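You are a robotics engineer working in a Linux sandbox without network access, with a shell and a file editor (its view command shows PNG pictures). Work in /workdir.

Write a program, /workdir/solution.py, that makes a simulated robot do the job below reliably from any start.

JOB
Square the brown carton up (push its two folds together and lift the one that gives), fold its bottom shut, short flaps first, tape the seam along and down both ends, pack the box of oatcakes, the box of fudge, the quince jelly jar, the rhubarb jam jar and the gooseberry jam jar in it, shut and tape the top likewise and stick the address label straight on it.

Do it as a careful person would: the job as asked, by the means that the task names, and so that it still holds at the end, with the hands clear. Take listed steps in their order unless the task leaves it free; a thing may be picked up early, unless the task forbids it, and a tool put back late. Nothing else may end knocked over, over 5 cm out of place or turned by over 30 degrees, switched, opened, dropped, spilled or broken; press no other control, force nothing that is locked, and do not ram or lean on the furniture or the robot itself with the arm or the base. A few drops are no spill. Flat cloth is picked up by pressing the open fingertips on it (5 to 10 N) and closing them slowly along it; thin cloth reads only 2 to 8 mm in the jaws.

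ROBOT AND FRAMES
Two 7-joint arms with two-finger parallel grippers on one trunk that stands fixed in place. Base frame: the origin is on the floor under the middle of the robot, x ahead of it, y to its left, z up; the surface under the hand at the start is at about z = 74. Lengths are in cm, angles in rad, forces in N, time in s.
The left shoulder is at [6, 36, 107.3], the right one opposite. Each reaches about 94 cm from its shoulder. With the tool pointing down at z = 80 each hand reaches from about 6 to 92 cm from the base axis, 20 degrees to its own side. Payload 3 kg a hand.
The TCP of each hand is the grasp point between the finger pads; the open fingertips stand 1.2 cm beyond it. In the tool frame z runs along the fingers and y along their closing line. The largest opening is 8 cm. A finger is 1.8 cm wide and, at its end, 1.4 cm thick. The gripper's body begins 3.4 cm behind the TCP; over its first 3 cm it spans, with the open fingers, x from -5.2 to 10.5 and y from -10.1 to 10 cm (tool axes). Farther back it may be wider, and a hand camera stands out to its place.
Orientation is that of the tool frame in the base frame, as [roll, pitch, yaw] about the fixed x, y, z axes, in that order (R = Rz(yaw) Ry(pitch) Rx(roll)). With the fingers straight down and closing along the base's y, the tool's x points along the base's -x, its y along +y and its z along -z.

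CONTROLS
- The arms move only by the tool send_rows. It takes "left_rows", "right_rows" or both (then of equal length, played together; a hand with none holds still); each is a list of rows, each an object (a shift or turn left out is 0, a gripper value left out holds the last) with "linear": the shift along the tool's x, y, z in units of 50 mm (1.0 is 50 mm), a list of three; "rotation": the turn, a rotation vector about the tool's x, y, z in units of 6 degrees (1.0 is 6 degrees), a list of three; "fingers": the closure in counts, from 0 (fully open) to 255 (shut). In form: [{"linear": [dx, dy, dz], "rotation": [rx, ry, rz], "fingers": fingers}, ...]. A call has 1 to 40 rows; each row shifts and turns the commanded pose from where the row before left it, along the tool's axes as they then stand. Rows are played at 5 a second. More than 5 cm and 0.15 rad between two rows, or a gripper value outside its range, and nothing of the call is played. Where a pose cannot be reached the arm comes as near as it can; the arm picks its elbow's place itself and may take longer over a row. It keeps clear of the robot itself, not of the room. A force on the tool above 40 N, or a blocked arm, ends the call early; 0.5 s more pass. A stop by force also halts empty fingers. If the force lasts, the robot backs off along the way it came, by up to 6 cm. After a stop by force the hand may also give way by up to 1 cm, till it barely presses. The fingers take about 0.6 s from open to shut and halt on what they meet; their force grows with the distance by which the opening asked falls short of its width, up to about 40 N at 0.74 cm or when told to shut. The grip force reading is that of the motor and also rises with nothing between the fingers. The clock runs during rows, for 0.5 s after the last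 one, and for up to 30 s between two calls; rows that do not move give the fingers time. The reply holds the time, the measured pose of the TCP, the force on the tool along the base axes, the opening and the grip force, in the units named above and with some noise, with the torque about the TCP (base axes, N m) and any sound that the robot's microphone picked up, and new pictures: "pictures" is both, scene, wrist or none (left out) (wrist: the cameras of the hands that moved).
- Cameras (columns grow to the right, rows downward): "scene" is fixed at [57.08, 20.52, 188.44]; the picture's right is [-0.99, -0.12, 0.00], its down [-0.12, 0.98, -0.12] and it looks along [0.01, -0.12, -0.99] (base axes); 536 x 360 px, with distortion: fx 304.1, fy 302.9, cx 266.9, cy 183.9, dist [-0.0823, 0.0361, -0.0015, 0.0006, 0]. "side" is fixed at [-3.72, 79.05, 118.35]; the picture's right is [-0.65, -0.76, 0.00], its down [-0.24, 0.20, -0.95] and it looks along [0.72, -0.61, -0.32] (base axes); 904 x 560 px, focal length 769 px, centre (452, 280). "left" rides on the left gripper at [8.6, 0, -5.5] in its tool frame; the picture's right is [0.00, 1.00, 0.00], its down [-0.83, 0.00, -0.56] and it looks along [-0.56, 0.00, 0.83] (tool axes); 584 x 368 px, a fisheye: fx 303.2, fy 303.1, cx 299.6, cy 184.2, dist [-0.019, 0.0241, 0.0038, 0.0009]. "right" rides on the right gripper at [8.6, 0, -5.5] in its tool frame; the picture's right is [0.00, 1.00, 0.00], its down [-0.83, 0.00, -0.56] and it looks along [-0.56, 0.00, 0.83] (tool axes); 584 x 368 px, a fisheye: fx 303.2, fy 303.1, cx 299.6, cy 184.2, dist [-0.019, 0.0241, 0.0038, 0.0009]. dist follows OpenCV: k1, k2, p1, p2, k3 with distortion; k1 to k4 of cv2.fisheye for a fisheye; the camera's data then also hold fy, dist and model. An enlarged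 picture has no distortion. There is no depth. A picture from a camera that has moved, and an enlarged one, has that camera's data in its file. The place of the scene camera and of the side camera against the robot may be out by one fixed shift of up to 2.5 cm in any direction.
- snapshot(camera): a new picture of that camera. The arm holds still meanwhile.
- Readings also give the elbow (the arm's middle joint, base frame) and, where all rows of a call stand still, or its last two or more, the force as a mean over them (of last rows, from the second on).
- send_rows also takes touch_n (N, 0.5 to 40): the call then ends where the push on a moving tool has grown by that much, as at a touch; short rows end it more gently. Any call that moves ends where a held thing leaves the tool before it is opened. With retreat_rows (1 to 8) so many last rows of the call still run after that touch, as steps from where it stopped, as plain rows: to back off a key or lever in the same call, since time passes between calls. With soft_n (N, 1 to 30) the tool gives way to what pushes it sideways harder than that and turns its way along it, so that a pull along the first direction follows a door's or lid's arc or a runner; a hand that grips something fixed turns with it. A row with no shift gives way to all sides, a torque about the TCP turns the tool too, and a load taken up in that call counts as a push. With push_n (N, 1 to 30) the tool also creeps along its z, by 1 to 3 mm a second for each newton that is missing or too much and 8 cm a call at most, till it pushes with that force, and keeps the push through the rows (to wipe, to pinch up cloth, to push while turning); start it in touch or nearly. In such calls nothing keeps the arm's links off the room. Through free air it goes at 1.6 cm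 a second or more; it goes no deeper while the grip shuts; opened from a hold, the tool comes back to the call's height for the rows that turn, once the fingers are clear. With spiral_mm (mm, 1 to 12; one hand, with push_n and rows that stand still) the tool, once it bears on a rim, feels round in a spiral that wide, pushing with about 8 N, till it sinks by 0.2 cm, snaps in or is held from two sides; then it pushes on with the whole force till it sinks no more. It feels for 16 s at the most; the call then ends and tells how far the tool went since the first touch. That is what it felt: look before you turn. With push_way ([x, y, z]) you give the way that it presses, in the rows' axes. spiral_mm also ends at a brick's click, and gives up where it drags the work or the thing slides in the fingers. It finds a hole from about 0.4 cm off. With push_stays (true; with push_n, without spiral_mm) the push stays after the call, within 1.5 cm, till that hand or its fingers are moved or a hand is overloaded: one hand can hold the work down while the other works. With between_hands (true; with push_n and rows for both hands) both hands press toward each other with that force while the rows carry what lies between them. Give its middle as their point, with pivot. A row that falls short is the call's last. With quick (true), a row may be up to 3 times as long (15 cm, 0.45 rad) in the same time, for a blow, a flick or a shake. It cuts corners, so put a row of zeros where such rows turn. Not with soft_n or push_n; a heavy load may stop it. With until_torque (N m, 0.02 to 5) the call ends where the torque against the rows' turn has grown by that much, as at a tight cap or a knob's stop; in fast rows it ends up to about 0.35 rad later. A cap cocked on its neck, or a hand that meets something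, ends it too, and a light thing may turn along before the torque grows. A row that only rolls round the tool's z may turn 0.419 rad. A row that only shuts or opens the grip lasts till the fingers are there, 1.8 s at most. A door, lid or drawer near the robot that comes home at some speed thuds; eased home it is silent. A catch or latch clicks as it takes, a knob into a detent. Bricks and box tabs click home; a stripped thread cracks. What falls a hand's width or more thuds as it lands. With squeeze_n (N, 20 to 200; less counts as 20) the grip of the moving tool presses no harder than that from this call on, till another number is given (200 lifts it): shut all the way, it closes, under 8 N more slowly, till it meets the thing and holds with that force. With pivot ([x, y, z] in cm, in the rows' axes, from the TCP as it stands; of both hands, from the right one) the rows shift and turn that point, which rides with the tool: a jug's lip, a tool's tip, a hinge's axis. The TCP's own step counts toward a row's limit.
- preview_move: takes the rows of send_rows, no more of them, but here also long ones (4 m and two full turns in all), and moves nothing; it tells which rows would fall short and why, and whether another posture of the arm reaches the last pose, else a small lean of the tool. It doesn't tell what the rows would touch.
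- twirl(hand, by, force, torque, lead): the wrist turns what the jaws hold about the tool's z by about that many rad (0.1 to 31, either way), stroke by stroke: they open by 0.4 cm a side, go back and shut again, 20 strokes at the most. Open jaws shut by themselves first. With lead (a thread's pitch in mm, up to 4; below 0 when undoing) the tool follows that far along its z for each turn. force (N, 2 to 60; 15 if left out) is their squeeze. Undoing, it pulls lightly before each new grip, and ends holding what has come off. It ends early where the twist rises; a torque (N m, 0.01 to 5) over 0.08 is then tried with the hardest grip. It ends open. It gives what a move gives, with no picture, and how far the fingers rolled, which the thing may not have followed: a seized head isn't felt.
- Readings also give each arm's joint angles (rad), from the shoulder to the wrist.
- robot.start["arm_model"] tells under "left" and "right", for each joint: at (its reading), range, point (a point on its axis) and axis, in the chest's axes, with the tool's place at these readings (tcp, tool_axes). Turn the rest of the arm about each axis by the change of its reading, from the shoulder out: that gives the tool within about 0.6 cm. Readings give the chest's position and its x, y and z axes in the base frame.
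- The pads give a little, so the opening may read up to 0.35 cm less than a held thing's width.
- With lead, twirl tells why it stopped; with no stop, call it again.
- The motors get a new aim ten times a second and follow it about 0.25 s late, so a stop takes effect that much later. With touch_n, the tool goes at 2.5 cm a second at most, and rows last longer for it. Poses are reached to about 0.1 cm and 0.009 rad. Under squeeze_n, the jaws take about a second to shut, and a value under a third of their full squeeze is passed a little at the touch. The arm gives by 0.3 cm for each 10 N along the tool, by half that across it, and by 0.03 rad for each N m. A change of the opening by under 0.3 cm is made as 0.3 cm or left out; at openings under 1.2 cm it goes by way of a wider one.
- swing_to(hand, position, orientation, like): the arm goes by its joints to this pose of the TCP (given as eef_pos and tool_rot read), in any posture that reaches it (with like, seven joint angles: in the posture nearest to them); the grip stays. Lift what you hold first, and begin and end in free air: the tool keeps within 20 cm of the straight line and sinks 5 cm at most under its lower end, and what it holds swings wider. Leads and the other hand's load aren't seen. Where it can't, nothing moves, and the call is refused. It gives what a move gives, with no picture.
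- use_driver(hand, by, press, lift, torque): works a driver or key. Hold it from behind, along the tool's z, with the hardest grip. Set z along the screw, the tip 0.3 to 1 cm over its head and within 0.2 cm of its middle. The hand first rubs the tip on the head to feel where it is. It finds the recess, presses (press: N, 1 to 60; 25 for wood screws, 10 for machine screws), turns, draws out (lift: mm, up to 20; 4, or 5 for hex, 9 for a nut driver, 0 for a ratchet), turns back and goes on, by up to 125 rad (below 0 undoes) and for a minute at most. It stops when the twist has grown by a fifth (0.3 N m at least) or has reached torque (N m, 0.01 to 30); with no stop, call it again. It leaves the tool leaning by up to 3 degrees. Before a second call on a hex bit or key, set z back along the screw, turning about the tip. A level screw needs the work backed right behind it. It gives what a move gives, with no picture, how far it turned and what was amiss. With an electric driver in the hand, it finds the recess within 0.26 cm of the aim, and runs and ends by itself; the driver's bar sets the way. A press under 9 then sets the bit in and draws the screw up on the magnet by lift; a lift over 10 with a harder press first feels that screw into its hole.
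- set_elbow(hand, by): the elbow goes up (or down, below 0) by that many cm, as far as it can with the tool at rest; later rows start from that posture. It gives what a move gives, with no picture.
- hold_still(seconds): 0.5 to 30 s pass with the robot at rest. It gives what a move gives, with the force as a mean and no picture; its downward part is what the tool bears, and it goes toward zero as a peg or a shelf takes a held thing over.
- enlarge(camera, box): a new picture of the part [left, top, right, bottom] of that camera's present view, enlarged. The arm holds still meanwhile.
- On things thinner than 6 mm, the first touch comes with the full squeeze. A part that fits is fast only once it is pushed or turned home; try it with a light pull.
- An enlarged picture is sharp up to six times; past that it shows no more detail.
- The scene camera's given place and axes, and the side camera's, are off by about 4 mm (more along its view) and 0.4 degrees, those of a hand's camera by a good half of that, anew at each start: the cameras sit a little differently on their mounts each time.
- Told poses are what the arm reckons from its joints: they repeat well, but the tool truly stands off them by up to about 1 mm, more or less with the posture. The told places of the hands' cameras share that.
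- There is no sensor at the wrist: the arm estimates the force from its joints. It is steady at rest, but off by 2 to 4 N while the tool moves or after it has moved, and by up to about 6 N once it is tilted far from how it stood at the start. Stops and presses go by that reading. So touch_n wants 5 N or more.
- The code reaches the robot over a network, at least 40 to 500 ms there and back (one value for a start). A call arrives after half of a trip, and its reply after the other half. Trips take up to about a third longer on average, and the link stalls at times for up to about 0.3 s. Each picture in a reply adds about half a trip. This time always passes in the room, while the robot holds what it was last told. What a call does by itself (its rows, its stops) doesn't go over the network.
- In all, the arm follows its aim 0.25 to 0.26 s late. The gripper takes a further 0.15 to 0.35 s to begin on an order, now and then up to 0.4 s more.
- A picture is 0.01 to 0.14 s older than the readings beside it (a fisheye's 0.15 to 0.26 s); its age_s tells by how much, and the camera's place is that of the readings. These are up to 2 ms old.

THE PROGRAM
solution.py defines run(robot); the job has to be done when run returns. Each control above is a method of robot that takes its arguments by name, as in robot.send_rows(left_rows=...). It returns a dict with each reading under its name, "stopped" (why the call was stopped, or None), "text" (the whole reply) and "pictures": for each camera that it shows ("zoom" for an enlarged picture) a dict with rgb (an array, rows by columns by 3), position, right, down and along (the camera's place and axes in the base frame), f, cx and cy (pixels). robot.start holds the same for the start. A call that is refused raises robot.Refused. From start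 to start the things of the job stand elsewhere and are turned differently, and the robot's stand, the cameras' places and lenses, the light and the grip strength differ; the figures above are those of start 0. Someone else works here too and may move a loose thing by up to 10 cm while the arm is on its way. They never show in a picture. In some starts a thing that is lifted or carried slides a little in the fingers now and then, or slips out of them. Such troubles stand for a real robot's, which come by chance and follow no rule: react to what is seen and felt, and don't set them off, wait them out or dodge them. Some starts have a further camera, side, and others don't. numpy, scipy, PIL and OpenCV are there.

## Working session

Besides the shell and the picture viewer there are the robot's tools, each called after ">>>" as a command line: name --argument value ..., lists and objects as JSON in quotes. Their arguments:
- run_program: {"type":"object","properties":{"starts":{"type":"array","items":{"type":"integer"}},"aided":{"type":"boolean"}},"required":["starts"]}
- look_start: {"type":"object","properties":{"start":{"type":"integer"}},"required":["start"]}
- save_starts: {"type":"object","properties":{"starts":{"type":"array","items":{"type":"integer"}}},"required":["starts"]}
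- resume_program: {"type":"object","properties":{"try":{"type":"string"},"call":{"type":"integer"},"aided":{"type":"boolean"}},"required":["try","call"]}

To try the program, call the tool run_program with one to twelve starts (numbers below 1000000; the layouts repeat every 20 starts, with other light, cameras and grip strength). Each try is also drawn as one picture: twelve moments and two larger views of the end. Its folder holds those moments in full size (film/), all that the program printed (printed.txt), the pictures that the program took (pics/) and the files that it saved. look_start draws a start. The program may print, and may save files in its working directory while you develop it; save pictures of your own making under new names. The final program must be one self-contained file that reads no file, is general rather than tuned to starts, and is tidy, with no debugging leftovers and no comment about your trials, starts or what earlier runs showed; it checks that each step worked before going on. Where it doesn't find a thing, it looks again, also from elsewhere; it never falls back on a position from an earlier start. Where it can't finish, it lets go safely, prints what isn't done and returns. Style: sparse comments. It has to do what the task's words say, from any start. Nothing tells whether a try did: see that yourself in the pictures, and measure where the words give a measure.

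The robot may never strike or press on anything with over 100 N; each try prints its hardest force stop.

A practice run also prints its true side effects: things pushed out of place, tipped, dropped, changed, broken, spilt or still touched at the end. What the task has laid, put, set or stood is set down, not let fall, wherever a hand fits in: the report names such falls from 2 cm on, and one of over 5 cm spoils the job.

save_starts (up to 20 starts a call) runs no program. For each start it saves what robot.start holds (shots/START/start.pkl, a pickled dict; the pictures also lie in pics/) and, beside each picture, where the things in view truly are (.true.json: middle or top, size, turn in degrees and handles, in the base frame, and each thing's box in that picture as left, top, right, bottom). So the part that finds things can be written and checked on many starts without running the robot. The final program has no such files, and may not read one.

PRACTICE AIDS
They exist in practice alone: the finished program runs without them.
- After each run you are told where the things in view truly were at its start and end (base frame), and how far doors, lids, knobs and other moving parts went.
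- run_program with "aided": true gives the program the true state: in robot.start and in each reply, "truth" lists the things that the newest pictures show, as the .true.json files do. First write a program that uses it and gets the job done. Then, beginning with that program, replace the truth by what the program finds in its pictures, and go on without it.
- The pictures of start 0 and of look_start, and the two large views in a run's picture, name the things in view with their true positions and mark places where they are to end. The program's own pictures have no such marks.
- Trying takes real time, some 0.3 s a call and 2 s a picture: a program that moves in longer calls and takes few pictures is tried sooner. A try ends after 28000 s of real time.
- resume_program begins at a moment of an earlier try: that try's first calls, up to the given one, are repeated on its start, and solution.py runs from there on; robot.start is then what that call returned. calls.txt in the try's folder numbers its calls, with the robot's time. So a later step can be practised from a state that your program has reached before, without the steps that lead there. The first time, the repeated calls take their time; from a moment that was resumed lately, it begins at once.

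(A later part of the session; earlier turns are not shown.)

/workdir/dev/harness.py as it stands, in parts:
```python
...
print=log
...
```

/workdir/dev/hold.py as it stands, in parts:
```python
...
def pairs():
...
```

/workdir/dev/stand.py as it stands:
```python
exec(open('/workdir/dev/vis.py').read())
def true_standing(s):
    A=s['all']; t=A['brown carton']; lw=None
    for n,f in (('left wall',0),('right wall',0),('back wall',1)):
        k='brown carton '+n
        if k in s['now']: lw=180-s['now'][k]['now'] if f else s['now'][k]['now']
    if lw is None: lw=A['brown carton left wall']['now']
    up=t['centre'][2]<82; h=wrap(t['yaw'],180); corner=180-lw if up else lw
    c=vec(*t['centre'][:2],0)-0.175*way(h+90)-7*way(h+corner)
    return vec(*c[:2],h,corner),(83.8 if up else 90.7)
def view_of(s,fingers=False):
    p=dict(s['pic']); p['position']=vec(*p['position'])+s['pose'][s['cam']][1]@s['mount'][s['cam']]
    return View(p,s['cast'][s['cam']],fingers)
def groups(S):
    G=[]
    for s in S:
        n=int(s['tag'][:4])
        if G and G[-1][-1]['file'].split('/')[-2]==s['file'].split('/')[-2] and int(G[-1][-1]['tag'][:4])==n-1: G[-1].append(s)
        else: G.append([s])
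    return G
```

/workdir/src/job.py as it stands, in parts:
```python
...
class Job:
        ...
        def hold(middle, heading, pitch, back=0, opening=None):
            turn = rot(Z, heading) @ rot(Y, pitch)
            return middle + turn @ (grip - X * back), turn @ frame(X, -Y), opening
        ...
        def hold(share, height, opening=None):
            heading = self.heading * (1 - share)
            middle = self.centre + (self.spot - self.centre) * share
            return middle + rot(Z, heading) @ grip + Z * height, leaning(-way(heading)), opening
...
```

```bash
cd /workdir; sed -n 420,740p src/job.py
```

```text
        def begin(hand, last):
            out = self.out(hand)
            if abs(start[hand]) > 20:
                first = fold(hand, [min(max(start[hand] - 15, -85), last)])[0]
                arms.go(hand, (first[0] + out * 4 + Z * 10, *first[1:]), (first[0] + out * 3.5, *first[1:]))
                arms.go(hand, *fold(hand, np.linspace(min(max(start[hand] - 15, -85), last), last, 14)), step=1.0)
            else:
                angles = np.linspace(start[hand] * (abs(start[hand]) > 7), last, 9)
                first = fold(hand, angles)[0]
                arms.go(hand, (first[0] + Z * 5, *first[1:]), (first[0] + Z * 1.4, *first[1:]))
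                arms.go(hand, *fold(hand, angles), step=0.6)

        def pin(x, y, height, heading, tilt=45):
            return self.pin(self.at(x, y, level + 0.35 + height), heading, tilt, 4.2)

        if max(start.values()) < 25:
            arms.go("left", (self.at(0, 3.7, level + 12), axes, OPEN), (self.at(0, 3.7, level + 7), axes, OPEN))
            arms.go("left", (self.at(0, 3.7, level + 1.1), axes, OPEN), step=1.5)
            begin("right", 41)
            arms.go("left", (self.at(0, 3.9, level + 5), axes, OPEN), (self.at(0, 4.2, level + 9.5), axes, OPEN),
                    (self.at(0, 10, level + 13), axes, 4.2), step=2)
        else:
            begin("right", 41)
        arms.go("right", *fold("right", [48, 55, 65, 75, 85]), pin(4, -1.7, -0.5, -90), step=0.8)
        begin("left", 52)
        arms.go("left", *fold("left", [65, 75, 82]), pin(-4, 2.3, 0.6, 90), pin(-4, 2.3, 0.6, 90, 20), step=0.8)
        self.hold_seam(level)
        arms.go("right", pin(4, -3, 2, -90), pin(4, -12, 12, -90), step=2)

    def hold_seam(self, level):
        """The left hand on the seam's near end, one finger on each long flap."""
        def pin(height):
            return self.pin(self.at(-4.8, 0.5, level + 0.35 + height), 130, 15, 4.2)
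        self.arms.go("left", pin(0.6), pin(-0.3), step=0.4, turn=0.09)
        self.arms.go("left", pin(-0.7), step=0.2)

    def pin(self, point, heading, tilt, opening):
        """The lower edges of the slanted fingertips at `point`."""
        return placed(point, leaning(way(self.heading + heading), tilt), TIP + X * FINGER, opening)

    def shut(self, level):
        """Ends with the left hand holding the flaps down."""
        open_ = -72 if level == UPRIGHT else 0
        forms = [(0, open_), (55, open_), (55, open_, 55, 45), (55, 45), (90, 90)]
        for attempt in range(5):
            self.ready(*SIDE)
            far, left, near, right = self.see_flaps(level, *forms)
            if attempt < 2 and min(left, right) > -12 and self.realign(level):
                continue
            self.aside("right")
            if max(left, right) > 25 or min(far, near) > 35:
                break
            for end, angle in ((-1, near), (1, far)):
                if angle <= 35:
                    self.crease_short_flap(level, end, angle * (abs(angle) > 8))
        else:
            raise Trouble("the short flaps do not stay bent")
        if min(left, right) > 72:
            self.arms.go("left", *[self.pin(self.at(-4.8, 0.5, level + z), 130, 15, 4.2) for z in (12, 2)])
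            self.hold_seam(level)
        else:
            self.fold_long_flaps(level, {"left": left, "right": right})
        self.check_shut(level)

    def check_shut(self, level):
        self.ready("right", side=20, height=110)
        if min(self.see_flaps(level, (90, 90), (55, 45), (55, 45, 55, 90), hands=["right"])[1::2]) < 68:
            raise Trouble("the flaps sprang open")

    # Tape.

    @staticmethod
    def gun_grip(pose, height=0.0, opening=None):
        return posed(GUN_GRIP, *pose, TABLE + height), leaning(-way(pose[2])), opening

    def gun_axes(self, lean):
        """Nose down, the handle leaning towards the robot."""
        return rot(self.left, -lean) @ np.column_stack([-Z, self.along, -self.left])

    def holding(self, roller, axes, hold=None):
        """The hand's pose for a pose of the gun; the hold is the hand's pose on the gun."""
        point, hand = hold or self.hold
        return placed(roller, axes @ hand, hand.T @ (GUN_ROLLER - point))

    def gun_arc(self, pose, first, last):
        """The hand's way from the lying gun to the hanging one. A weak grip lets it sag, so its nose starts on the table."""
        flat = rot(Z, pose[2])
        turn, twist = rotvec(self.gun_axes(10) @ flat.T), rotvec(last[1] @ first[1].T)
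        poses = []
        for share in np.linspace(0, 1, 17):
            axes, part = turned(turn * share) @ flat, min(share * 3, 1)
            height = np.interp(share, [0.5, 1], [0.2, 4]) - ((GUN_NOSE - GUN_ROLLER) @ axes[2]).min()
            roller = posed(GUN_ROLLER * (1, 1, 0) + vec(-6.5, 6, 0) * share, *pose, TABLE + height)
            poses.append(self.holding(roller, axes, (first[0] + (last[0] - first[0]) * part, turned(twist * part) @ first[1])))
        return poses

    def see_hold(self):
        """Compare the handle in the fingers with how it sat when it was gripped. False if it has slid too far to work with."""
        end, pivot = handle_in_grip(self.look("right", fingers=True)[0], *self.arms.pose("right"))
        hand = leaning(-X, pivot - self.gripped[1])
        slide = leaning(-X) @ self.gripped[0] - hand @ end
        self.hold = GUN_GRIP + slide * (np.linalg.norm(slide) > 0.7), hand
        return -16 < pivot - self.gripped[1] < 5 and np.linalg.norm(slide) < 1.3

    def take_gun(self):
        arms = self.arms
        self.gun_away = True
        for offset in ((3, 0, 0), (8, 5, 0), (-2, -4, 20)):
            arms.swing("right", self.gun_grip(self.gun + offset, 28))
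            found = find_gun(self.look("right"), within(self.gun, 20))
            if not found:
                continue
            self.gun = found.values
            if self.gripped is None:
                self.gun_home = self.gun
            arms.go("right", self.gun_grip(self.gun, 5, 4.8))
            if not arms.go("right", self.gun_grip(self.gun, 0, 4.8), step=1.0, touch_n=10) and 1.8 < arms.grip("right", SHUT) < 2.6:
                self.gripped = handle_in_grip(self.look("right", fingers=True)[0], *arms.pose("right"))
                self.hold = GUN_GRIP, leaning(-X, -6)
                self.put_back["right"] = self.return_gun
                arms.go("right", *self.gun_arc(self.gun, (GUN_GRIP, leaning(-X)), self.hold))
                return
            arms.grip("right", 4.8)
            arms.go("right", arms.shifted("right", Z * 26, OPEN))
        raise Trouble("the tape gun could not be taken")

    def return_gun(self):
        arms = self.arms
        self.see_hold()
        arc = self.gun_arc(self.gun_home, (self.hold[0], leaning(-X)), self.hold)[::-1]
        above = vec(*arc[0][0][:2], max(arms.aim["right"][0][2], arc[0][0][2]))
        arms.go("right", (above, *arc[0][1:]), *arc[:-1])
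        arms.go("right", arc[-1], step=0.3, touch_n=6)
        self.release("right", 4.8)
        arms.go("right", arms.shifted("right", Z * 26, OPEN))
        self.gun, self.gun_away = self.gun_home, False

    def skyline(self, level):
        """How high things stand on the map. The leaflet leans back from its front edge."""
        feeder = footprint(posed(FEEDER, *self.label), 0.5)
        goods = (self.to_tall < 0.7) & (MAP[..., 1] > self.spot[1])
        leaflet = (self.to_any < 0.7) & (MAP[..., 0] > self.edge + 30) & (distances(feeder) > 3) & ~within(self.gun_home, 14)
        leaflet = np.minimum(np.cumsum(np.maximum.accumulate(leaflet, 0), 0), 27)
        carton = footprint(posed(block((-10.4, -7.4, 0), (10.4, 7.4, 0)), *self.centre[:2], self.heading), 0.5)
        return TABLE + np.max([7.6 * (feeder | goods), leaflet, (level + 5 - TABLE) * carton], 0)

    def clear_axes(self, points, choices, skyline, least=0.2):
        """Of the choices (cost, tool axes), the cheapest that is clear of everything and within reach at the points, or None."""
        chain = self.arms.chains["right"]
        choices = [(cost, axes, headroom(points, axes, skyline)) for cost, axes in choices if np.linalg.norm(chain.wrist(points[0], axes)) < REACH]
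        choices = sorted(((cost - min(gap, 0), axes) for cost, axes, gap in choices if gap > least), key=lambda c: c[0])[:20]
        strains = [chain.posture(points[0], axes)[0] for _, axes in choices]
        return min(((cost + s, axes) for (cost, axes), s in zip(choices, strains) if s < 3), key=lambda c: c[0], default=(0, None))[1]

    def drag_gun(self, origin, gun, skyline):
        """Press on the roll and slide the gun to where the hand has room around its handle. On edge, it is tipped over."""
        arms = self.arms
        roll, end, body = origin + gun[:, 2] * 2.9, origin + gun @ HANDLE_END, origin + GUN_BODY @ gun.T
        free = skyline < TABLE + 1
        room = distances(~free) - distances(free)
        shifts = np.array([(x, y, 0) for x in range(-26, 16, 2) for y in range(-24, 25, 2)], float)
        if abs(gun[2, 2]) < 0.5:
            shifts = shifts[(np.abs(shifts @ gun[:, 2]) > 7) & (np.linalg.norm(shifts, axis=1) < 11)]
        hand = end + posed(rectangle(-4, 4, -10, 10), 0, 0, heading_of(gun))
        gaps = [lookup(room, shifts[:, None] + hand).min(1), lookup(room, shifts[:, None] + body).min(1), roll[0] + shifts[:, 0] - self.edge - 7]
        gaps += [lookup(room, shifts[:, None] * t + body).min(1) + 2 for t in (0.3, 0.6)]
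        shift = shifts[np.argmax(-np.exp(-np.array(gaps) / 2).sum(0) - 0.015 * np.linalg.norm(shifts, axis=1))]
        top = roll + Z * min(2.9 / max(abs(gun[2, 2]), 0.1), 5.4) + TIP
        choices = [((abs(tilt) + abs(lean)) / 20, leaning(way(heading), tilt) @ rot(X, lean))
                   for heading, tilt, lean in product(range(90, 361, 30), (0, 12, -12, 24, -24, 36), (0, 15, -15))]
        axes = self.clear_axes([top + shift * t for t in (0, 0.5, 1)], choices, skyline, -5)
        if axes is None:
            raise Trouble("the tape gun lies where the hand cannot get at it")
        arms.swing("right", (vec(*top[:2], 106), axes))
        arms.go("right", (top + Z * 3, axes, SHUT))
        arms.go("right", (top - Z * 2, axes, SHUT), step=0.3, touch_n=7)
        arms.go("right", arms.shifted("right", -Z * 0.25), step=0.2)
        arms.go("right", arms.shifted("right", shift), step=0.5, touch_n=20)
        arms.go("right", arms.shifted("right", Z * 22))

    def rehang_gun(self, origin, gun, skyline):
        """Lifted by its end, the gun swings nose down between the pads and can be laid down any way round."""
        arms = self.arms
        flat, nose = abs(gun[2, 2]) > 0.7, way(heading_of(gun))
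        closing = gun[:, 1 if flat else 2]
        point = np.maximum(origin + gun @ HANDLE_END, (0, -99, TABLE + 1.8))
        choices = [(abs(pitch) / 60 + (abs(twist) + abs(roll)) / 20,
                    frame(sign * closing, -Z)[:, [1, 2, 0]] @ rot(Y, pitch) @ rot(Z, twist) @ rot(X, roll))
                   for sign, pitch, twist, roll in product((1, -1), range(-30, 31, 15), (0, -12, 12), (0, -12, 12))]
        axes = self.clear_axes([point], choices, skyline)
        if axes is None:
            return self.drag_gun(origin, gun, skyline)
        back = point - axes[:, 2] * 9
        arms.swing("right", (vec(*back[:2], 106), axes))
        arms.go("right", (back + Z * 4, axes, 6.5), (back, axes, 6.5))
        arms.go("right", (point, axes, 6.5), step=1.0, touch_n=8)
        if not 1.7 < arms.grip("right", SHUT, squeeze_n=20) < 4.2:
            arms.go("right", arms.shifted("right", 0, 6.5), (back, axes, 6.5), squeeze_n=200)
            raise Trouble("the tape gun's handle was missed")
        self.put_back["right"] = lambda: self.lower_and_release("right")
        down = leaning(nose * np.sign(axes[:, 0] @ nose))
        slant = rot(np.cross(nose, Z), 26) @ down
        top = vec(*(point + nose * 22)[:2], TABLE + 32)
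        twist = rotvec(slant @ axes.T)
        arms.go("right", *[(point + (top - point) * (1 - cos(a), 1 - cos(a), sin(a)), turned(twist * a / 90) @ axes, None)
                           for a in range(6, 91, 6)], (top, down, None), step=2)

        ahead, left = way(self.gun_home[2]), way(self.gun_home[2] + 90)
        rest = posed(HANDLE_END + Y, *self.gun_home, TABLE)
        start, end = 235 + wrap(heading_of(down) - 235), self.gun_home[2] + (180 if down[:, 1] @ closing > 0 else 360)
        over = vec(*(rest + ahead * 18)[:2], top[2])
        corner = vec(top[0], over[1], top[2])
        path = np.r_[np.linspace(top, corner, 10), np.linspace(corner, over, 10)]
        path[:, 2] += min((lookup(cv2.dilate(skyline, np.ones((21, 21))), path) - TABLE).max(), 6.5)
        arms.go("right", *[(p, leaning(way(h)), None) for p, h in zip(path, np.linspace(start, end, len(path)))], step=2.5)

        def lay(angle, pitch):
            reach = 29 * (1 - sin(angle)) - np.interp(angle, [35, 75], [8, 0])
            height = (29 + np.interp(angle, [10, 60], [0.8, 0])) * cos(angle) + 3 * sin(angle) + np.interp(angle, [60, 90], [0, 1.4])
            return vec(*(rest + ahead * reach)[:2], TABLE + height), rot(left, -pitch) @ leaning(way(end)), None
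        last = 90 if flat else 72
        arms.go("right", (lay(8, 0)[0] + Z * 2, *lay(8, 28)[1:]), *[lay(a, np.interp(a, [25, 70], [28, 0])) for a in np.linspace(8, last, 14)], step=1.5)
        if not flat:
            arms.go("right", (vec(*(rest - left * 2.5)[:2], TABLE + 8.5), rot(ahead, 58) @ leaning(way(end)), None))
        self.release("right", OPEN)
        arms.go("right", arms.shifted("right", -arms.aim["right"][1][:, 2] * 5), arms.shifted("right", Z * 24), squeeze_n=200)

    def locate_gun(self, level):
        arms = self.arms
        self.ready(*SIDE)
        with suppress(Trouble):
            self.see_flaps(level, (90, 90), (55, 45))
        self.aside("left", 34)
        for x, y, tilt in ((19, -24, -15), (26, -8, -15), (10, -34, -15), (30, -38, 15)):
            arms.swing("right", (vec(self.edge + x, y, 118), leaning(-X, tilt)))
            arms.grip("right", OPEN, squeeze_n=200)
            views = self.look("right")
            found = find_fallen_gun(views, (MAP[..., 0] > self.edge) & (MAP[..., 1] < self.centre[1] + 12))
            if not found:
                continue
            middle = vec(*found.values[:2], 106) - way(found.values[2]) * 4
            for heading in (180, 270):
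                arms.swing("right", (np.minimum(middle + way(heading) * 8, (82, 99, 106)), leaning(way(heading))))
                views += self.look("right")
            found = find_fallen_gun(views, within(middle, 14))
            if found:
                return fallen_gun(*found.values)
        raise Trouble("the tape gun was not found")

    def fetch_gun(self, level):
        """Bring the gun back to its place from wherever it has fallen."""
        for _ in range(6):
            origin, gun = self.locate_gun(level)
            pose, skyline = vec(*origin[:2], heading_of(gun)), self.skyline(level)
            grip, axes, _ = self.gun_grip(pose + Y * 0.6)
            if gun[2, 2] > 0.96 and np.abs((pose - self.gun_home) * (1, 1, 0.25)).max() < 4 and headroom([grip], axes, skyline) > 0:
                self.gun, self.gun_away = pose, False
                return
            self.rehang_gun(origin, gun, skyline)
        raise Trouble("the tape gun does not lie in its place")

    def tape(self, level):
        """Up the far end, along the seam and down the near end, where the blade cuts."""
        arms = self.arms
        gripped = arms.width("right")

        def gun(x, z, lean, y=0):
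            return self.holding(self.at(x, y, level + 0.35 + z), self.gun_axes(lean))

        def near_end(z, give):
            # Pressing here prises the fingers apart, which lowers the roller.
            return gun(give - 11.5, z + 8.5 * max(arms.width("right") - gripped, 0), 72)

        def steady(height):
            return self.pin(self.at(5.5, 0.5, level + 0.35 + height), 90, 10, OPEN)

        def press(pose, give, most):
            """The tape rips off the roll where the roller presses enough; until it does, press further."""
            heard, first = arms.heard["rip"], give
            while give <= most:
                arms.go("right", pose(give), step=0.6)
                if arms.heard["rip"] > heard:
                    return give + 0.15 * (give > first)
                give += 0.25
            return max(first, most - 0.5)

        def withdraw():
            roller = arms.aim["right"][0] + arms.aim["right"][1] @ self.hold[1].T @ (GUN_ROLLER - self.hold[0])
            x = (roller - self.centre) @ self.along
            for shift in (self.along * 1.5 * np.sign(x) * (abs(x) > 10), Z * (level + 4 - roller[2])):
                with suppress(Trouble):
                    arms.go("right", arms.shifted("right", shift), step=2)
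            with suppress(Astray):
                arms.go("right", gun(max(x, -4), 4, 20, -8), gun(max(x, 3), 4, 10, -15))
            self.put_back["right"] = self.return_gun
            if abs(arms.state["right_joint angles"][2]) > 0.9:
                arms.swing("right", gun(4, 10, 10, -20))
            arms.go("right", gun(2, 4, 10, -17), gun(2, TABLE + 5.5 - level, 10, -17))
            self.return_gun()

        arms.go("right", gun(10, 3, 10, -16))
        arms.swing("right", gun(11, 3, 10, -12))
        if not self.see_hold():
            raise Trouble("the tape gun slid in the fingers")
        self.put_back["right"], self.taping = withdraw, level
        arms.go("right", gun(12.8, 3, 10, -2), gun(12.8, 1, 10), gun(12.8, -4.4, 10))
        wall = 11.4 - press(lambda give: gun(11.5 - give, -4.4, 10), -0.6, 2.2)
        arms.go("right", gun(wall - 0.2, -1, 10), gun(wall - 0.2, 0, 10), gun(wall - 0.4, 0.7, 10), step=0.5)
        depth = 0
        for x, lean in ((7.2, 10), (4.9, 10), (2.6, 10), (0.3, 12), (-2, 15), (-4.3, 20), (-6.6, 27), (-9.2, 35)):
            depth = press(lambda give: gun(x, 0.8 - give - 0.006 * (lean - 10), lean), depth, 0.5)
            if x == 2.6:
                arms.go("left", arms.shifted("left", Z * 4), self.pin(self.at(-5, 12, level + 8), 90, 15, OPEN),
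                        self.pin(self.at(0, 20, level + 10), 90, 45, OPEN))
        arms.go("right", gun(-10.5, 0.6 - depth, 45), gun(-12.4, 0.6, 58), gun(-12.6, -1.1, 72), step=0.7)
        arms.go("left", steady(7), steady(1))
        arms.go("left", steady(-0.7), step=0.4)
        depth = press(lambda give: near_end(-1.1, give), -0.25, 1.3)
        arms.go("right", near_end(-2.7, depth + 0.05), step=0.6)
        depth = press(lambda give: near_end(-4.2, give), depth + 0.1, depth + 0.7)
        cuts = arms.heard["snap"]
```

```bash
cd /workdir; sed -n 740,1030p src/job.py
```

```text
        cuts = arms.heard["snap"]
        for lean in (56, 46, 41, 36, 32, 28):
            arms.go("right", gun(depth - 11.5 + 0.02 * (56 - lean), -4.2, lean), step=0.6)
            if arms.heard["snap"] > cuts:
                break
        arms.go("right", gun(-13.5, -4.2, lean), step=2)
        arms.go("left", steady(5), (steady(14)[0] + self.left * 22, *steady(0)[1:]))
        arms.go("right", gun(-13.5, 4, 30), step=2)
        withdraw()

    def taped(self, level):
        """Whether the flaps are down and tape shows all along the seam and down both ends."""
        self.ready(*SIDE)
        if min(self.see_flaps(level, (90, 90), (55, 45))[1::2]) < 68:
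            return False

        def past_end(hand, height):
            x, y, heading, tilt = (-13, 3, 160, 10) if hand == "left" else (9, -3, -20, 0)
            return self.at(x, y, level + height), leaning(way(self.heading + heading), tilt), OPEN
        views = self.look(*SIDE)
        self.both(past_end, [16, 6])
        left, right = self.look(*SIDE, fingers=True)
        self.both(past_end, [18])
        spots = [([left], -10.35, z) for z in (-1.3, -2.8, -4.2)] + [([right], 10.35, z) for z in (-1.3, -2.8, -4.2)]
        spots += [(views + [left, right], x, 0) for x in np.linspace(-9.1, 9.1, 12)]
        return min(max(view.stripe(self.at(x, 0, level + 0.35 + z), self.left) for view in among) for among, x, z in spots) > 0.04

    def seal(self, level):
        if self.gun_away:
            self.fetch_gun(level)
        if not (self.taping == level and self.taped(level)):
            self.shut(level)
            self.take_gun()
            self.tape(level)
            if not self.taped(level):
                raise Trouble("the tape does not cover the seam and both ends")
        self.realign(level, 1.6)

    # Turning over.

    def lay_down(self):
        """Squeeze the carton between the hands' bodies and turn its opening towards the robot."""
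        def squeeze(hand, pitch, gap, height):
            point = self.at(0, 0, height) + rot(self.left, pitch + 45) @ (Z * 1.5 - self.along * 3)
            axes = rot(self.left, pitch) @ leaning(self.out(hand), 25)
            return placed(point + self.out(hand) * (7.35 + gap), axes, BLOCK, SHUT)
        self.both(squeeze, [(-20, 5, 104), (-45, 3, 96), (-45, 2, 85.9)])
        self.both(squeeze, [(-45, -0.9, 85.9)], step=0.5)
        self.both(squeeze, [(-45, -0.9, 91.5)], step=1.5)
        self.both(squeeze, [(p, -0.9, 91.5) for p in np.linspace(-45, 45, 13)[1:]])
        self.both(squeeze, [(45, -0.9, 85.5)], step=1.5)
        self.both(squeeze, [(45, -0.9, 84.25), (45, 0.5, 84.25)], step=0.5)
        self.both(squeeze, [(45, 3, 84.25), (45, 4, 96), (10, 6, 108)])

    def stand_upright(self):
        arms, centre = self.arms, self.spot

        def hold(middle, pitch, back=0, opening=None):
            turn = rot(self.left, pitch)
            return middle + turn @ (-self.along * (10.2 + back) - self.left * 7.17), turn @ frame(self.along, Z), opening
        middle = self.at(0, 0, 84.35)
        self.aside("left", 30)
        arms.swing("right", hold(middle + Z * 20, 20, 5))
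        arms.go("right", hold(middle + Z * 10, 0, 5, 4.2), hold(middle, 0, 5, 4.2))
        arms.go("right", hold(middle, 0, 0, 4.2), step=1.5)
        self.pinch_flap()
        arms.go("right", hold(middle + Z * 5, 0), step=1.5)
        arms.go("right", *[hold(middle + Z * 5, p) for p in np.linspace(0, 90, 13)[1:]], hold(centre + Z * 81, 90), step=2)
        arms.go("right", hold(centre + Z * 78.9, 90), step=0.5)
        self.release("right", 4.2)
        arms.go("right", arms.shifted("right", Z * 8))
        self.centre, self.corner = centre, 180 - self.corner

    def turn_over(self):
        on_end = lambda: carton_shape(90, CLOSED, STRAIGHT) @ rot(Y, 90).T + Z * 84.35, [[]], []
        for _ in range(5):
            self.ready(*SIDE)
            # Bottom up and upright it has the same outline; which of the two it is follows from what was done.
            stands, values = self.see(on_end, self.standing(UPRIGHT, (0, 0)) if self.laid else self.standing(BOTTOM_UP, (90, 90)))
            if not stands:
                self.laid = True
                self.stand_upright()
            elif not self.laid:
                self.lay_down()
            else:
                self.corner = values[0]
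                if not self.carry_to_spot(UPRIGHT):
                    return
        raise Trouble("the carton does not stay upright")

    # Packing.

    def splay(self):
        """Bend both long flaps out at once, so that their forces cancel."""
        def push(hand, angle, clear=0, rise=0):
            up, face = self.flap_axes(self.out(hand), angle)
            point = self.at(0, 7 * SIDE[hand], UPRIGHT + rise) + up * 5.2 - face * (clear + FINGER * abs(cos(angle + 15)))
            return placed(point, leaning(self.out(hand), 15), TIP, SHUT)
        self.both(push, [(0, 1.2, 6), (0, 1.2, 0)])
        self.both(push, range(0, -136, -15), step=1.0)
        self.both(push, [(-110, 0, 0), (-85, 0, 0), (-60, 0, 0), (-50, 0, 6)], step=2)

    def pick(self, item, final, pitch, offset):
        """Take an item by its top, turned as little as may be from its final heading."""
        arms = self.arms

        def inside():
            return (np.abs((vec(*item.pose[:2], 0) - self.centre) @ rot(Z, self.heading)) < (10, 7, 1)).all()

        def hand(height, opening=None, crosswise=False):
            if item.length:
                middle = final if inside() else min(max(final, 80), 170)
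                towards = middle + wrap(item.pose[2] - middle, 180)
                towards += math.copysign(90, 130 - towards) * crosswise
            elif inside():
                towards = final
            elif np.linalg.norm(item.pose[:2] - (6, 36)) > 68:
                towards = 160 if pitch > 0 else 30
            else:
                towards = min(max(final, 40), 200)
            tip = max(74.4 + item.height + height, (79.5 + 0.035 * abs(pitch)) * inside())
            return placed(vec(*item.pose[:2], tip) + way(towards) * offset, leaning(way(towards), pitch), TIP, opening)
        for shift, reach in (((0, 0), 15), ((0, -14), 30), ((-6, 8), 30), ((5, 0), 30)):
            # Glare may hide an end of a box, so it is seen from the side first.
            above = hand(21, crosswise=bool(item.length))
            arms.swing("left", (above[0] + (*shift, 0), above[1]))
            arms.grip("left", OPEN, squeeze_n=200)
            views = self.look("left", fingers=True)
            found = item.find(views, within(item.pose, reach))
            if not found:
                continue
            item.pose = found.values[:3]
            arms.go("left", hand(18), hand(5))
            closer = item.find(views * bool(item.length) + self.look("left", fingers=True), within(item.pose, 3))
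            if closer or any(shift):
                item.pose = (closer or found).values[:3]
                arms.go("left", hand(1.5, 6.2), step=2)
                low = hand(-min(item.height - 4.35, 1.45))
                if not arms.go("left", low, step=1.0, touch_n=8) and 3.6 < arms.grip("left", SHUT, squeeze_n=20) < 4.9:
                    self.put_back["left"] = lambda: self.set_down(low)
                    return
                arms.grip("left", 6.2)
            arms.go("left", hand(20))
        raise Trouble(f"the {item.name} could not be taken")

    def set_down(self, pose):
        arms = self.arms
        arms.go("left", arms.shifted("left", Z * (99 - arms.aim["left"][0][2])), *[(pose[0] + Z * z, *pose[1:]) for z in (19, 1)], step=3)
        arms.go("left", (pose[0] - Z * 0.5, *pose[1:]), step=0.5, touch_n=6)
        self.release("left", 6.2)

    def put_in(self, item, x, y, heading, pitch=0.0, offset=0.0):
        """The camera ends up towards `heading` of the carton's frame."""
        arms = self.arms

        def hand(y, z, opening=None):
            towards = way(self.heading + heading)
            inward = np.interp(z, [85, 87], [0, max(abs(x) + (item.length or 0) / 2 - 8.6, 0)])
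            return placed(self.at(x, y, z) + towards * (offset + inward), leaning(towards, pitch), TIP, opening)
        self.pick(item, self.heading + heading, pitch, offset)
        arms.go("left", arms.shifted("left", Z * 19), step=3)
        self.see_flaps(UPRIGHT, (0, -72), hands=["right"])
        arms.go("left", hand(y, 97.5), step=3)
        item.pose = vec(*self.at(x, y, 0)[:2], self.heading)
        floor = 79.5 + 0.035 * abs(pitch)
        for x, y in ((x, y), (x + 0.7, y + 0.3), (x - 0.7, y + 0.3)):
            arms.go("left", hand(y, 87), step=2.5)
            if not arms.go("left", hand(y, 85), hand(y, floor), step=1.0, touch_n=12) or arms.aim["left"][0][2] < floor + 2:
                break
            arms.go("left", hand(y, 87), step=1.5)
        else:
            raise Trouble(f"something is in the way of the {item.name}")
        self.release("left", 4.6)
        arms.go("left", hand(y, 82), step=1.5)
        if item.length:
            arms.go("left", hand(2.8, 82))
            arms.grip("left", 1.3, squeeze_n=200)
            arms.go("left", hand(2.9, 79.5), step=1.0)
            arms.go("left", *[hand(min(2.9, 4.25 - w / 2), 79.5, w) for w in np.linspace(1.7, 5.7, 11)], step=0.5)
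            arms.go("left", hand(1.6, 79.5, 4), hand(1.6, 82), step=1.5)
        arms.go("left", hand(y, 101, OPEN), squeeze_n=200)
        if not item.find(self.look("left", fingers=True), within(item.pose, 5)):
            arms.go("left", (self.at(x, y, 103), leaning(self.left), OPEN))
            if not item.find(self.look("left", fingers=True), within(item.pose, 5)):
                raise Trouble(f"the {item.name} does not stand in the carton")
        item.packed = True

    def pack(self):
        for _ in range(3):
            self.ready(*SIDE)
            if max(self.see_flaps(UPRIGHT, (0, 0), (0, -72))[1::2]) < -50:
                break
            self.splay()
        else:
            raise Trouble("the long flaps do not stay open")
        self.aside("right", 27)
        slots = [(-4.7, -2.0, 0, 0, 1.3), (5.2, -2.0, 180, 0, 1.8), (5.6, 1.8, 180, 17), (0, 1.8, 180, -15), (-5.6, 1.8, 0, 17)]
        for item, slot in zip(self.items, slots):
            if not item.packed:
                self.put_in(item, *slot)

    # The label. It bends at two lines, a third of its length apart.

    @staticmethod
    def pinch(point, along, pitch, opening=None):
        """Fingers slanting down along `along`, one above the other, their tips at `point`."""
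        left = np.cross(Z, along)
        return placed(point, rot(left, pitch - 90) @ leaning(-left), TIP, opening)

    def take_label(self):
        arms = self.arms
        arms.swing("right", (vec(*self.label[:2], 104), leaning(way(self.label[2] - 90))))
        found = find_label(self.look("right"), within(self.label, 15))
        if not found:
            raise Trouble("the label was not found")
        self.label = found.values
        place, along = vec(*self.label[:2], LABEL_HEIGHT), way(self.label[2])

        def hand(x, z, opening=None, pitch=57):
            return self.pinch(place + along * x + Z * z, along, pitch, opening)
        arms.swing("right", hand(0, 22, pitch=85))
        arms.go("right", hand(-6, 5, 3.6), hand(-6, -0.3, 3.6))
        arms.go("right", hand(-3.4, -0.3, 3.6), step=0.7)
        arms.go("right", *[hand(-3.4 + 0.2 * t, -0.3 + 2.5 * t, 3.6 * (1 - t)) for t in np.linspace(0, 1, 9)[1:]])
        arms.grip("right", SHUT)
        arms.go("right", hand(-3, 6), hand(0, 14, pitch=70), step=1.2)
        arms.go("right", hand(2, 22, pitch=85))
        if find_label(self.look("right"), within(self.label, 6)):
            arms.grip("right", 3.6)
            raise Trouble("the label was missed")

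    def lay_label(self):
        arms = self.arms
        top = UPRIGHT + 0.35

        def hand(angle, pitch, back=0, opening=None):
            bend = self.at(5.7 - 7.65 * cos(angle), -3, top + 7.65 * sin(angle))
            return self.pinch(bend + (Z * sin(pitch) - self.along * cos(pitch)) * (2.3 + back), self.along, pitch, opening)
        high = hand(68, 57)
        arms.swing("right", (high[0] + Z * 12, hand(68, 70)[1]))
        arms.go("right", (high[0] + Z * 2, *high[1:]))
        arms.go("right", *[hand(a, np.interp(a, [5, 68], [48, 57])) for a in np.linspace(68, 5, 10)], step=0.6)
        self.label_laid = True
        arms.go("right", hand(-4, 48), step=0.3, touch_n=7)
        arms.go("right", *[arms.shifted("right", 0, 1.2)] * 3)
        arms.go("right", arms.shifted("right", -self.along * 2.5 + Z * 0.3), step=0.4)
        arms.go("right", arms.shifted("right", Z * 8 - self.along * 3))

    def press_label(self):
        arms = self.arms
        top, axes = UPRIGHT + 0.35, leaning(-self.left)
        arms.swing("right", (self.at(0, -3, 106), axes))
        arms.go("right", placed(self.at(0, -3, top + 3), axes, TIP, SHUT))
        for opening in (SHUT, 3.6, 7.6):
            for y in (-3, -5.4, -0.6):
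                arms.go("right", *[placed(self.at(0, y, top + z), axes, TIP, opening) for z in (2, 2, 0.8, 0.3, 0.1, -0.1, -0.3, -0.3, 2)], step=2.5)
        arms.go("right", arms.shifted("right", Z * 15))

    def label_carton(self):
        self.ready(*SIDE)
        self.aside("left")
        if not self.label_held:
            self.take_label()
            self.label_held = True
        if not self.label_laid:
            self.see_flaps(UPRIGHT, (90, 90), hands=["left"])
            self.lay_label()
        self.press_label()
        self.ready(*SIDE)
        found = find_label(self.look(*SIDE), within(self.centre, 8), UPRIGHT + 0.35)
        if not found or abs(wrap(found.values[2] - self.heading, 180)) > 6:
            raise Trouble("the label does not lie straight on the carton")

    def steps(self):
        return [("finding the things", self.survey), ("checking the cameras", self.calibrate),
                ("squaring the carton up", self.square_up), ("standing it bottom up", self.stand_bottom_up),
                ("shutting and taping the bottom", lambda: self.seal(BOTTOM_UP)), ("turning it over", self.turn_over),
                ("packing", self.pack), ("shutting and taping the top", lambda: self.seal(UPRIGHT)),
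                ("sticking the label on", self.label_carton)]


def run(robot):
    job = Job(robot)
    steps = job.steps()
    for done, (_, step) in enumerate(steps):
        try:
            job.persist(step)
        except (Trouble, robot.Refused) as trouble:
            job.let_go()
            print(f"Stopped because {trouble}. Not done: {', '.join(name for name, _ in steps[done:])}.")
            return
```

```bash
cd /workdir; cat dev/hold.py; cat /tmp/a.py; cat dev/harness.py; cat dev/whole.py; cat dev/brief.sh
```

```text
exec(open('/workdir/dev/stand.py').read())
import glob
def pairs():
    if os.path.exists('/tmp/pairs.pkl'): return pickle.load(open('/tmp/pairs.pkl','rb'))
    P=[]
    for d in sorted(glob.glob('/workdir/runs/069*')+glob.glob('/workdir/runs/074*')+glob.glob('/workdir/runs/07[7-9]*')+glob.glob('/workdir/runs/08*')):
        ref=None; n=0
        for f in sorted(glob.glob(d+'/shot_*')):
            if 'take_gun' in f or 'see_hold' in f:
                s=pickle.load(open(f,'rb')); s['file']=f
                if 'take_gun' in f: ref=s
                elif 'red tape gun' in s['now'] and n<5: P.append((ref,s)); n+=1
    pickle.dump(P,open('/tmp/pairs.pkl','wb')); return P
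def V(s): return view_of(dict(s,pic=dict(s['pic'],rgb=cv2.imdecode(s['pic']['rgb'],1))),True)
def true_hold(s):
    t=s['now'].get('red tape gun') or s['all']['red tape gun']; p,R=s['pose']['right']
    c=R.T@(vec(*t['centre'])-p); h=R.T@(vec(*t['handles'][0])-p); return c,math.degrees(math.atan2(c[2]-h[2],h[0]-c[0]))
def evaluate(fn,show=True):
    E=[]
    for ref,s in pairs():
        e0,p0=fn(V(ref),*ref['pose']['right']); e1,p1=fn(V(s),*s['pose']['right'])
        (c0,t0),(c1,t1)=true_hold(ref),true_hold(s)
        hand=leaning(-X,p1-p0); slide=leaning(-X)@e0-hand@e1
        ts=leaning(-X,t0)@c0-leaning(-X,t1)@c1
        E.append((s['file'].split('/')[-2][:11],p1-p0,t1-t0,t0,*slide[[0,2]],*ts[[0,2]],*e0[[0,2]],*e1[[0,2]]))
    A=np.array([e[1:] for e in E])
    print(len(A),'pivot err',np.round(np.percentile(A[:,0]-A[:,1],[0,10,50,90,100]),1),'true pivot',np.round(np.percentile(A[:,1],[0,10,50,90,100]),1),'ref',np.round(np.percentile(A[:,2],[0,10,50,90,100]),1))
    print('slide x err',np.round(np.percentile(A[:,3]-A[:,5],[0,10,50,90,100]),2),'z err',np.round(np.percentile(A[:,4]-A[:,6],[0,10,50,90,100]),2))
    print('true slide x',np.round(np.percentile(A[:,5],[0,10,50,90,100]),2),'z',np.round(np.percentile(A[:,6],[0,10,50,90,100]),2))
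    return E,A
if __name__=='__main__': evaluate(handle_in_grip)
__name__='x'
exec(open('/workdir/dev/hold.py').read())
def new(view, position, axes, rows=(50,170), thr=0.4):
    eye, (_, down, along) = (view.eye - position) @ axes, view.axes @ axes
    focal, (column, middle) = view.LENS[0, 0], view.LENS[:2, 2].astype(int)
    def ray(row):
        return along + down * (row - middle) / focal
    red = view.red()
    parts = cv2.connectedComponents(cv2.morphologyEx((red > thr).astype(np.uint8), cv2.MORPH_OPEN, np.ones((3, 3))))[1]
    handle = parts == 1 + np.bincount(parts[150:290, column - 15:column + 30].ravel(), minlength=2)[1:].argmax()
    points = np.array([eye + ray(row) * 2.1 * focal / np.ptp(np.nonzero(handle[row])) for row in range(*rows, 4) if handle[row].sum() > 30])
    pivot = np.median(np.degrees(np.arctan2(points[:, 2], points[:, 0])))
    normal = vec(-sin(pivot), 0, cos(pivot))
    centre = int(np.nonzero(handle[250:290])[1].mean())
    last = ray(np.nonzero((red[:, centre - 20:centre + 20] > thr).sum(1) > 12)[0].max())
    return (eye - last * (eye @ normal + 0.4) / (last @ normal)) * (1, 0, 1), pivot
for sign in (1,):
    E,A=evaluate(lambda v,p,a:(lambda r:(r[0],sign*r[1]))(new(v,p,a)))
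for e,a in zip(E,A):
    if abs(a[0]-a[1])>1.2 or abs(a[3]-a[5])>.35 or abs(a[5])>.4: print(e[0],np.round(a,2))
import re,sys,os,pickle,traceback,time
np.set_printoptions(precision=2,suppress=True,linewidth=170)
LOG=open('log.txt','w',buffering=1)
def log(*a): LOG.write(' '.join(map(str,a))+'\n')
START=int(os.getcwd().split('start')[-1].split('_')[0]) if 'start' in os.getcwd() else 0
MODELS=pickle.load(open('/workdir/shots/%d/start.pkl'%(START%20),'rb'))['arm_model']
TRUTH={}; NOW={}; VERBOSE=[True]
def _truth(r):
    if r.get('truth'):
        NOW.clear(); NOW.update({t['name']:t for t in r['truth']}); TRUTH.update(NOW)
def words(r): return [l[:150] for l in r.get('text','').split('\n') if l and not l.startswith(('left_','right_','chest','time_s','truth','stops so','right joints','left joints'))]
def tstr():
    c=NOW.get('brown carton',{})
    return '%s %s/%s '%(c.get('centre'),c.get('yaw'),c.get('tilt'))+' '.join('%s=%.0f'%(''.join(w[0] for w in n.split()[2:4]).replace('bw','Bw'),t['now']) for n,t in sorted(NOW.items()) if 'now' in t)
_note=Arms.note; LAST={}; NCALL=[0]
def note(self,r):
    old=self.state; _note(self,r); _truth(r); NCALL[0]+=1
    f=[x for x in traceback.extract_stack()[:-1] if x.name not in ('move','go','grip','swing','try_swing','note','<lambda>','both')][-1]
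    s='#%d %s:%d t=%.0f'%(CALLS[0],f.name,f.lineno,r['time_s'])
    for h in SIDE:
        if np.abs(vec(*r[h+'_eef_pos'])-old[h+"_eef_pos"]).max()>.15 or abs(r[h+'_width']-old[h+'_width'])>.1:
            q=vec(*r[h+'_joint angles']); ch=self.chains[h]; m=np.minimum(q-ch.low,ch.high-q)
            s+=' %s%s F%s w%.2f'%(h[0].upper(),np.round(r[h+'_eef_pos'],1),np.round(r[h+'_ft_force']).astype(int),r[h+'_width'])+(' j%d:%.2f'%(m.argmin()+1,m.min()) if m.min()<.12 else '')+(' q3=%.1f'%q[2] if abs(q[2])>1 else '')
    t=re.sub(r" (bb|fb|lb|rb)=90| Bw=93| [lr]w=87| ..=-?[01]\b","",tstr()) if NOW else ""
    if t!=LAST.get('t'): s+=' | '+t; LAST['t']=t
    s=re.sub(r" (bb|fb|lb|rb)=90| Bw=93| [lr]w=87","",s)
    if VERBOSE[0] or words(r): log(s,*words(r))
    return r
Arms.note=note
def zoom(robot,c,p,size):
    import json
    cam=json.load(open('/workdir/shots/%d/pics/000_%s.json'%(START%20,c))); H,W=cv2.imread('/workdir/shots/%d/pics/000_%s.png'%(START%20,c)).shape[:2]
    d=vec(*p)-cam['position']; z=d@cam['along']; u=cam['cx']+cam['f']*(d@cam['right'])/z; v=cam['cy']+cam['f']*(d@cam['down'])/z; r=cam['f']*size/z/2
    _truth(robot.enlarge(camera=c,box=[int(b) for b in (max(0,u-r*W/H),max(0,v-r),min(W,u+r*W/H),min(H,v+r))]))
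print=log
def run(robot):
    robot=Proxy(robot)
    _truth(robot.start)
    try: trial(robot)
    except Exception as e: log('FAILED',repr(e)[:200],[(x.name,x.lineno) for x in traceback.extract_tb(e.__traceback__)][2:])
def cam_pose(target,dist,along,up):
    a=unit(along); Rt=frame(a,up)@frame(vec(-0.56,0,0.83),X).T
    return target-a*dist-Rt@vec(8.6,0,-5.5),Rt,None
SHOTS=[]
def keep(tag,cam,r,**extra):
    _truth(r); pic=dict(r['pictures'][cam if cam in r['pictures'] else 'zoom']); pic['rgb']=cv2.imencode('.png',pic['rgb'])[1]
    pickle.dump(dict(tag=tag,cam=cam,pic=pic,now=dict(NOW),all=dict(TRUTH),**extra),open('shot_%03d_%s_%s.pkl'%(len(SHOTS),tag,cam),'wb')); SHOTS.append(tag)

CALLS=[0]; JOB=[None]
class Proxy:
    def __init__(self,robot): self._r=robot; self.start=dict(robot.start,arm_model=MODELS)
    def __getattr__(self,name):
        a=getattr(self._r,name)
        if name in ('start','Refused') or not callable(a): return a
        def call(**k):
            try: r=a(**k)
            except self._r.Refused as e:
                CALLS[0]+=1; log('#%d REFUSED'%CALLS[0],name,str(e)[:120]); raise
            CALLS[0]+=1
            if name=='snapshot':
                j=JOB[0]; f=[x.name for x in traceback.extract_stack()[:-1] if x.name not in ('look','<lambda>','<listcomp>','see','see_logged','see_flaps')][-1]
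                keep('%04d_%s'%(CALLS[0],f),k['camera'],r,centre=j.centre,heading=j.heading,corner=j.corner,mount=dict(j.mount),cast=dict(j.cast),pose={h:j.arms.pose(h) for h in SIDE})
            return r
        return call
def true_carton(job):
    t=NOW.get('brown carton')
    return t and (t['centre'],t['yaw'],t['tilt'])
_see=Job.see
def see_logged(self,*a,**k):
    before=(*self.centre[:2],self.heading); t0=time.process_time(); del FITS[:]
    try: r=_see(self,*a,**k)
    finally: txt=' '.join('[%.0f %.3f %.2f]'%(f.merit,f.bare,f.around) for f in FITS)
    log('SEE',vec(*before),'->',vec(*self.centre[:2],self.heading),r[0],np.round(r[1]),txt,'cpu %.1f'%(time.process_time()-t0),'| true',tstr() if NOW else '')
    return r
Job.see=see_logged
_let=Job.let_go
def let_logged(self):
    e=sys.exc_info()[1]; log('RETRY',repr(e)[:130],[(x.name,x.lineno) for x in traceback.extract_tb(e.__traceback__) if x.name not in('go','move','<lambda>','persist')] if e else '',' '.join('[%.0f %.3f %.2f]'%(f.merit,f.bare,f.around) for f in FITS[-6:])); _let(self)
Job.let_go=let_logged
_hold=Job.see_hold
def hold_logged(self):
    r=_hold(self); t=NOW.get('red tape gun'); x=''
    if t:
        p,R=self.arms.pose('right'); c=R.T@(vec(*t['centre'])-p); h=R.T@(vec(*t['handles'][0])-p)
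        x='true pivot %.1f centre %s'%(math.degrees(math.atan2(c[2]-h[2],h[0]-c[0])),c)
    log('HOLD',r,self.hold[0]-GUN_GRIP,'pivot %.1f'%math.degrees(math.asin(self.hold[1][0,2])),x,'grip',self.arms.state['right_grasp_force']); return r
Job.see_hold=hold_logged
FITS=[]; _measure=Fit.measure
def measure(self): _measure(self); FITS.append(self); del FITS[:-8]
Fit.measure=measure
TRAIL=[]; STEP=[0]; _rows=Arms.rows
def rows_logged(self,*a):
    rows,trail=_rows(self,*a); j=JOB[0]
    f=[x.name for x in traceback.extract_stack()[:-1] if x.name not in ('move','go','grip','swing','<lambda>','both')][-1]
    if j: TRAIL.append((STEP[0],f,j.centre,j.heading,trail))
    return rows,trail
Arms.rows=rows_logged
def items_now(): return {k.split()[-1 if 'box' in k else 0][:4]:(*v['centre'],v['yaw'],v['tilt']) for k,v in NOW.items() if 'box of' in k or ' jar' in k}
_put=Job.put_in
def put_logged(self,item,*a):
    _put(self,item,*a)
    if TRUTH:
        _truth(self.arms.robot._r.snapshot(camera='scene')); CALLS[0]+=1
        log('PUT',item.name,{k:(*np.round(rot(Z,-self.heading)@(vec(*v[:3])-self.centre),1).tolist(),round(wrap(v[3]-self.heading,90)),v[4]) for k,v in items_now().items() if abs(v[1]-self.centre[1])<12})
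Job.put_in=put_logged
def save_state(job,tag):
    pickle.dump(TRAIL,open('trail.pkl','wb'))
    d={k:v for k,v in job.__dict__.items() if k not in ('arms','items','put_back')}
    d['items']=[{k:v for k,v in i.__dict__.items() if k!='tint'} for i in job.items]; d['aim']=job.arms.aim
    pickle.dump(d,open('state_%04d_%s.pkl'%(CALLS[0],tag),'wb'))
def load_state(job,run,call):
    import glob
    d=pickle.load(open(glob.glob('/workdir/runs/%s*/state_%04d_*.pkl'%(run,call))[0],'rb'))
    for i,v in zip(job.items,d.pop('items')): i.__dict__.update(v)
    job.arms.aim=d.pop('aim'); job.__dict__.update(d); CALLS[0]=call
def whole(robot,first=0,last=99,resume=None):
    job=JOB[0]=Job(robot)
    if resume: load_state(job,*resume)
    for k,(name,step) in list(enumerate(job.steps()))[first:last]:
        save_state(job,str(k)); log('=== STEP',k,name,'call',CALLS[0],'t=%.0f'%job.arms.state['time_s'])
        STEP[0]=k; job.persist(step)
        if k<2: log('edge',job.edge,'gun',job.gun,'label',job.label,'items',[i.pose for i in job.items],'mount',job.mount)
        if k==3: log('spot',job.spot)
    save_state(job,'end'); log('=== END call',CALLS[0],'t=%.0f'%job.arms.state['time_s'])
    return job
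def gun_in_hand(job,robot,tag=''):
    _truth(robot.snapshot(camera='right')); t=NOW.get('red tape gun')
    if not t: return log('GUN unseen')
    p,R=job.arms.pose('right'); c=R.T@(vec(*t['centre'])-p); h=R.T@(vec(*t['handles'][0])-p)
    log('GUN',tag,'centre',c,'handle',h,'pivot %.1f'%math.degrees(math.atan2(c[2]-h[2],h[0]-c[0])),'w',job.arms.width('right'),job.arms.state['right_grasp_force'])
_stripe=View.stripe; STRIPES=[]
def stripe_logged(self,*a): r=_stripe(self,*a); STRIPES.append(r); return r
View.stripe=stripe_logged
_bare=Job.taped
def bare_logged(self,*a):
    del STRIPES[:]; r=_bare(self,*a)
    log('tape',r,np.round(STRIPES[:6],2),np.round(np.reshape(STRIPES[6:],(12,-1)).max(1).min(),2) if STRIPES else ''); return r
Job.taped=bare_logged
HULL=np.concatenate([block((-19,-3.75,1.15),(-5.8,-1.65,4.65))[0],drum(5.4,0,5.3)[0],drum(1.3,0,5.4,10.45,-6.1)[0],drum(1.3,5.3,5.8)[0]])
def true_gun(t):
    from scipy.optimize import least_squares
    c=vec(*t['centre']); d=c-t['handles'][0]
    def res(v):
        R=turned(v); low=(c+(HULL-(-3.7,-1,2.9))@R.T)[:,2].min()-TABLE
        return np.r_[R@(9.4,1.6,0)-d,(math.degrees(math.acos(np.clip(R[2,2],-1,1)))-t['tilt'])*.2,wrap(math.degrees(math.atan2(R[1,0],R[0,0]))-t['yaw'])*.1,low*(.3 if low<0 else .03)]
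    best=min((least_squares(res,rotvec(rot(Z,t['yaw'])@rot(Y,p)@rot(X,r))) for r in (3,60,90,120,177,-60,-90,-120) for p in (-15,15)),key=lambda r:r.cost)
    R=turned(best.x); return c-R@(-3.7,-1,2.9),R
def gun_text(o,R): return 'gun %s head %.0f slope %.0f roll %.0f'%(np.round(o,1),math.degrees(math.atan2(R[1,0],R[0,0])),math.degrees(math.asin(R[2,0])),math.degrees(math.atan2(R[2,1],R[2,2])))
_locate=Job.locate_gun
def locate_logged(self,level):
    TRUTH.pop('red tape gun',None); o,R=_locate(self,level); t=TRUTH.get('red tape gun'); x=''
    if t: ot,Rt=true_gun(t); x='TRUE '+gun_text(ot,Rt)+' ERR end %.1f roll %.1f'%(np.linalg.norm(o-ot+(R-Rt)@HANDLE_END),np.linalg.norm(o-ot+(R-Rt)@(0,0,2.9)))
    log('GUNPOSE',gun_text(o,R),x); return o,R
Job.locate_gun=locate_logged
def trial(robot): whole(robot)
#!/bin/bash
# usage: brief.sh RUN [pattern]
for d in /workdir/runs/$1*; do echo "--- $(basename $d)"; grep -E "${2:-^PUT|^tape|^HOLD|^RETRY|=== END|spot|stopped in|REFUSED|FAILED|thud|left the tool|^not done}" $d/log.txt | grep -v "changed by as much" | cut -c1-${3:-210}; done
```

```bash
cd /workdir; cat > /tmp/b.py <<'EOF'
__name__='x'
exec(open('/workdir/dev/hold.py').read())
P=pairs()
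seen={}
for ref,s in P:
    k=s['file'].split('/')[-2]
    if k not in seen: seen[k]=(ref,s)
print(len(seen),list(seen))
keys=[k for k in seen if any(x in k for x in ('069_start45','069_start41','077_start79','077_start51','069_start46','074_start54'))]
tiles=[]
for k in keys:
    ref,s=seen[k]
    row=[cv2.imdecode(x['pic']['rgb'],1)[:,190:410,::-1] for x in (ref,s)]
    tiles.append(np.hstack(row))
img=np.vstack([np.hstack(tiles[:3]),np.hstack(tiles[3:6])])
cv2.imwrite('/tmp/m.png',img); print(keys)
EOF
python3 /tmp/b.py
```

```text
23 ['069_start30', '069_start39', '069_start41', '069_start42', '069_start45', '069_start46', '069_start47', '069_start48', '074_start52', '074_start53', '074_start54', '074_start55', '074_start56', '074_start57', '074_start59', '077_start50', '077_start51', '077_start53', '077_start57', '077_start58', '077_start64', '077_start69', '077_start79']
['069_start41', '069_start45', '069_start46', '074_start54', '077_start51', '077_start79']
```

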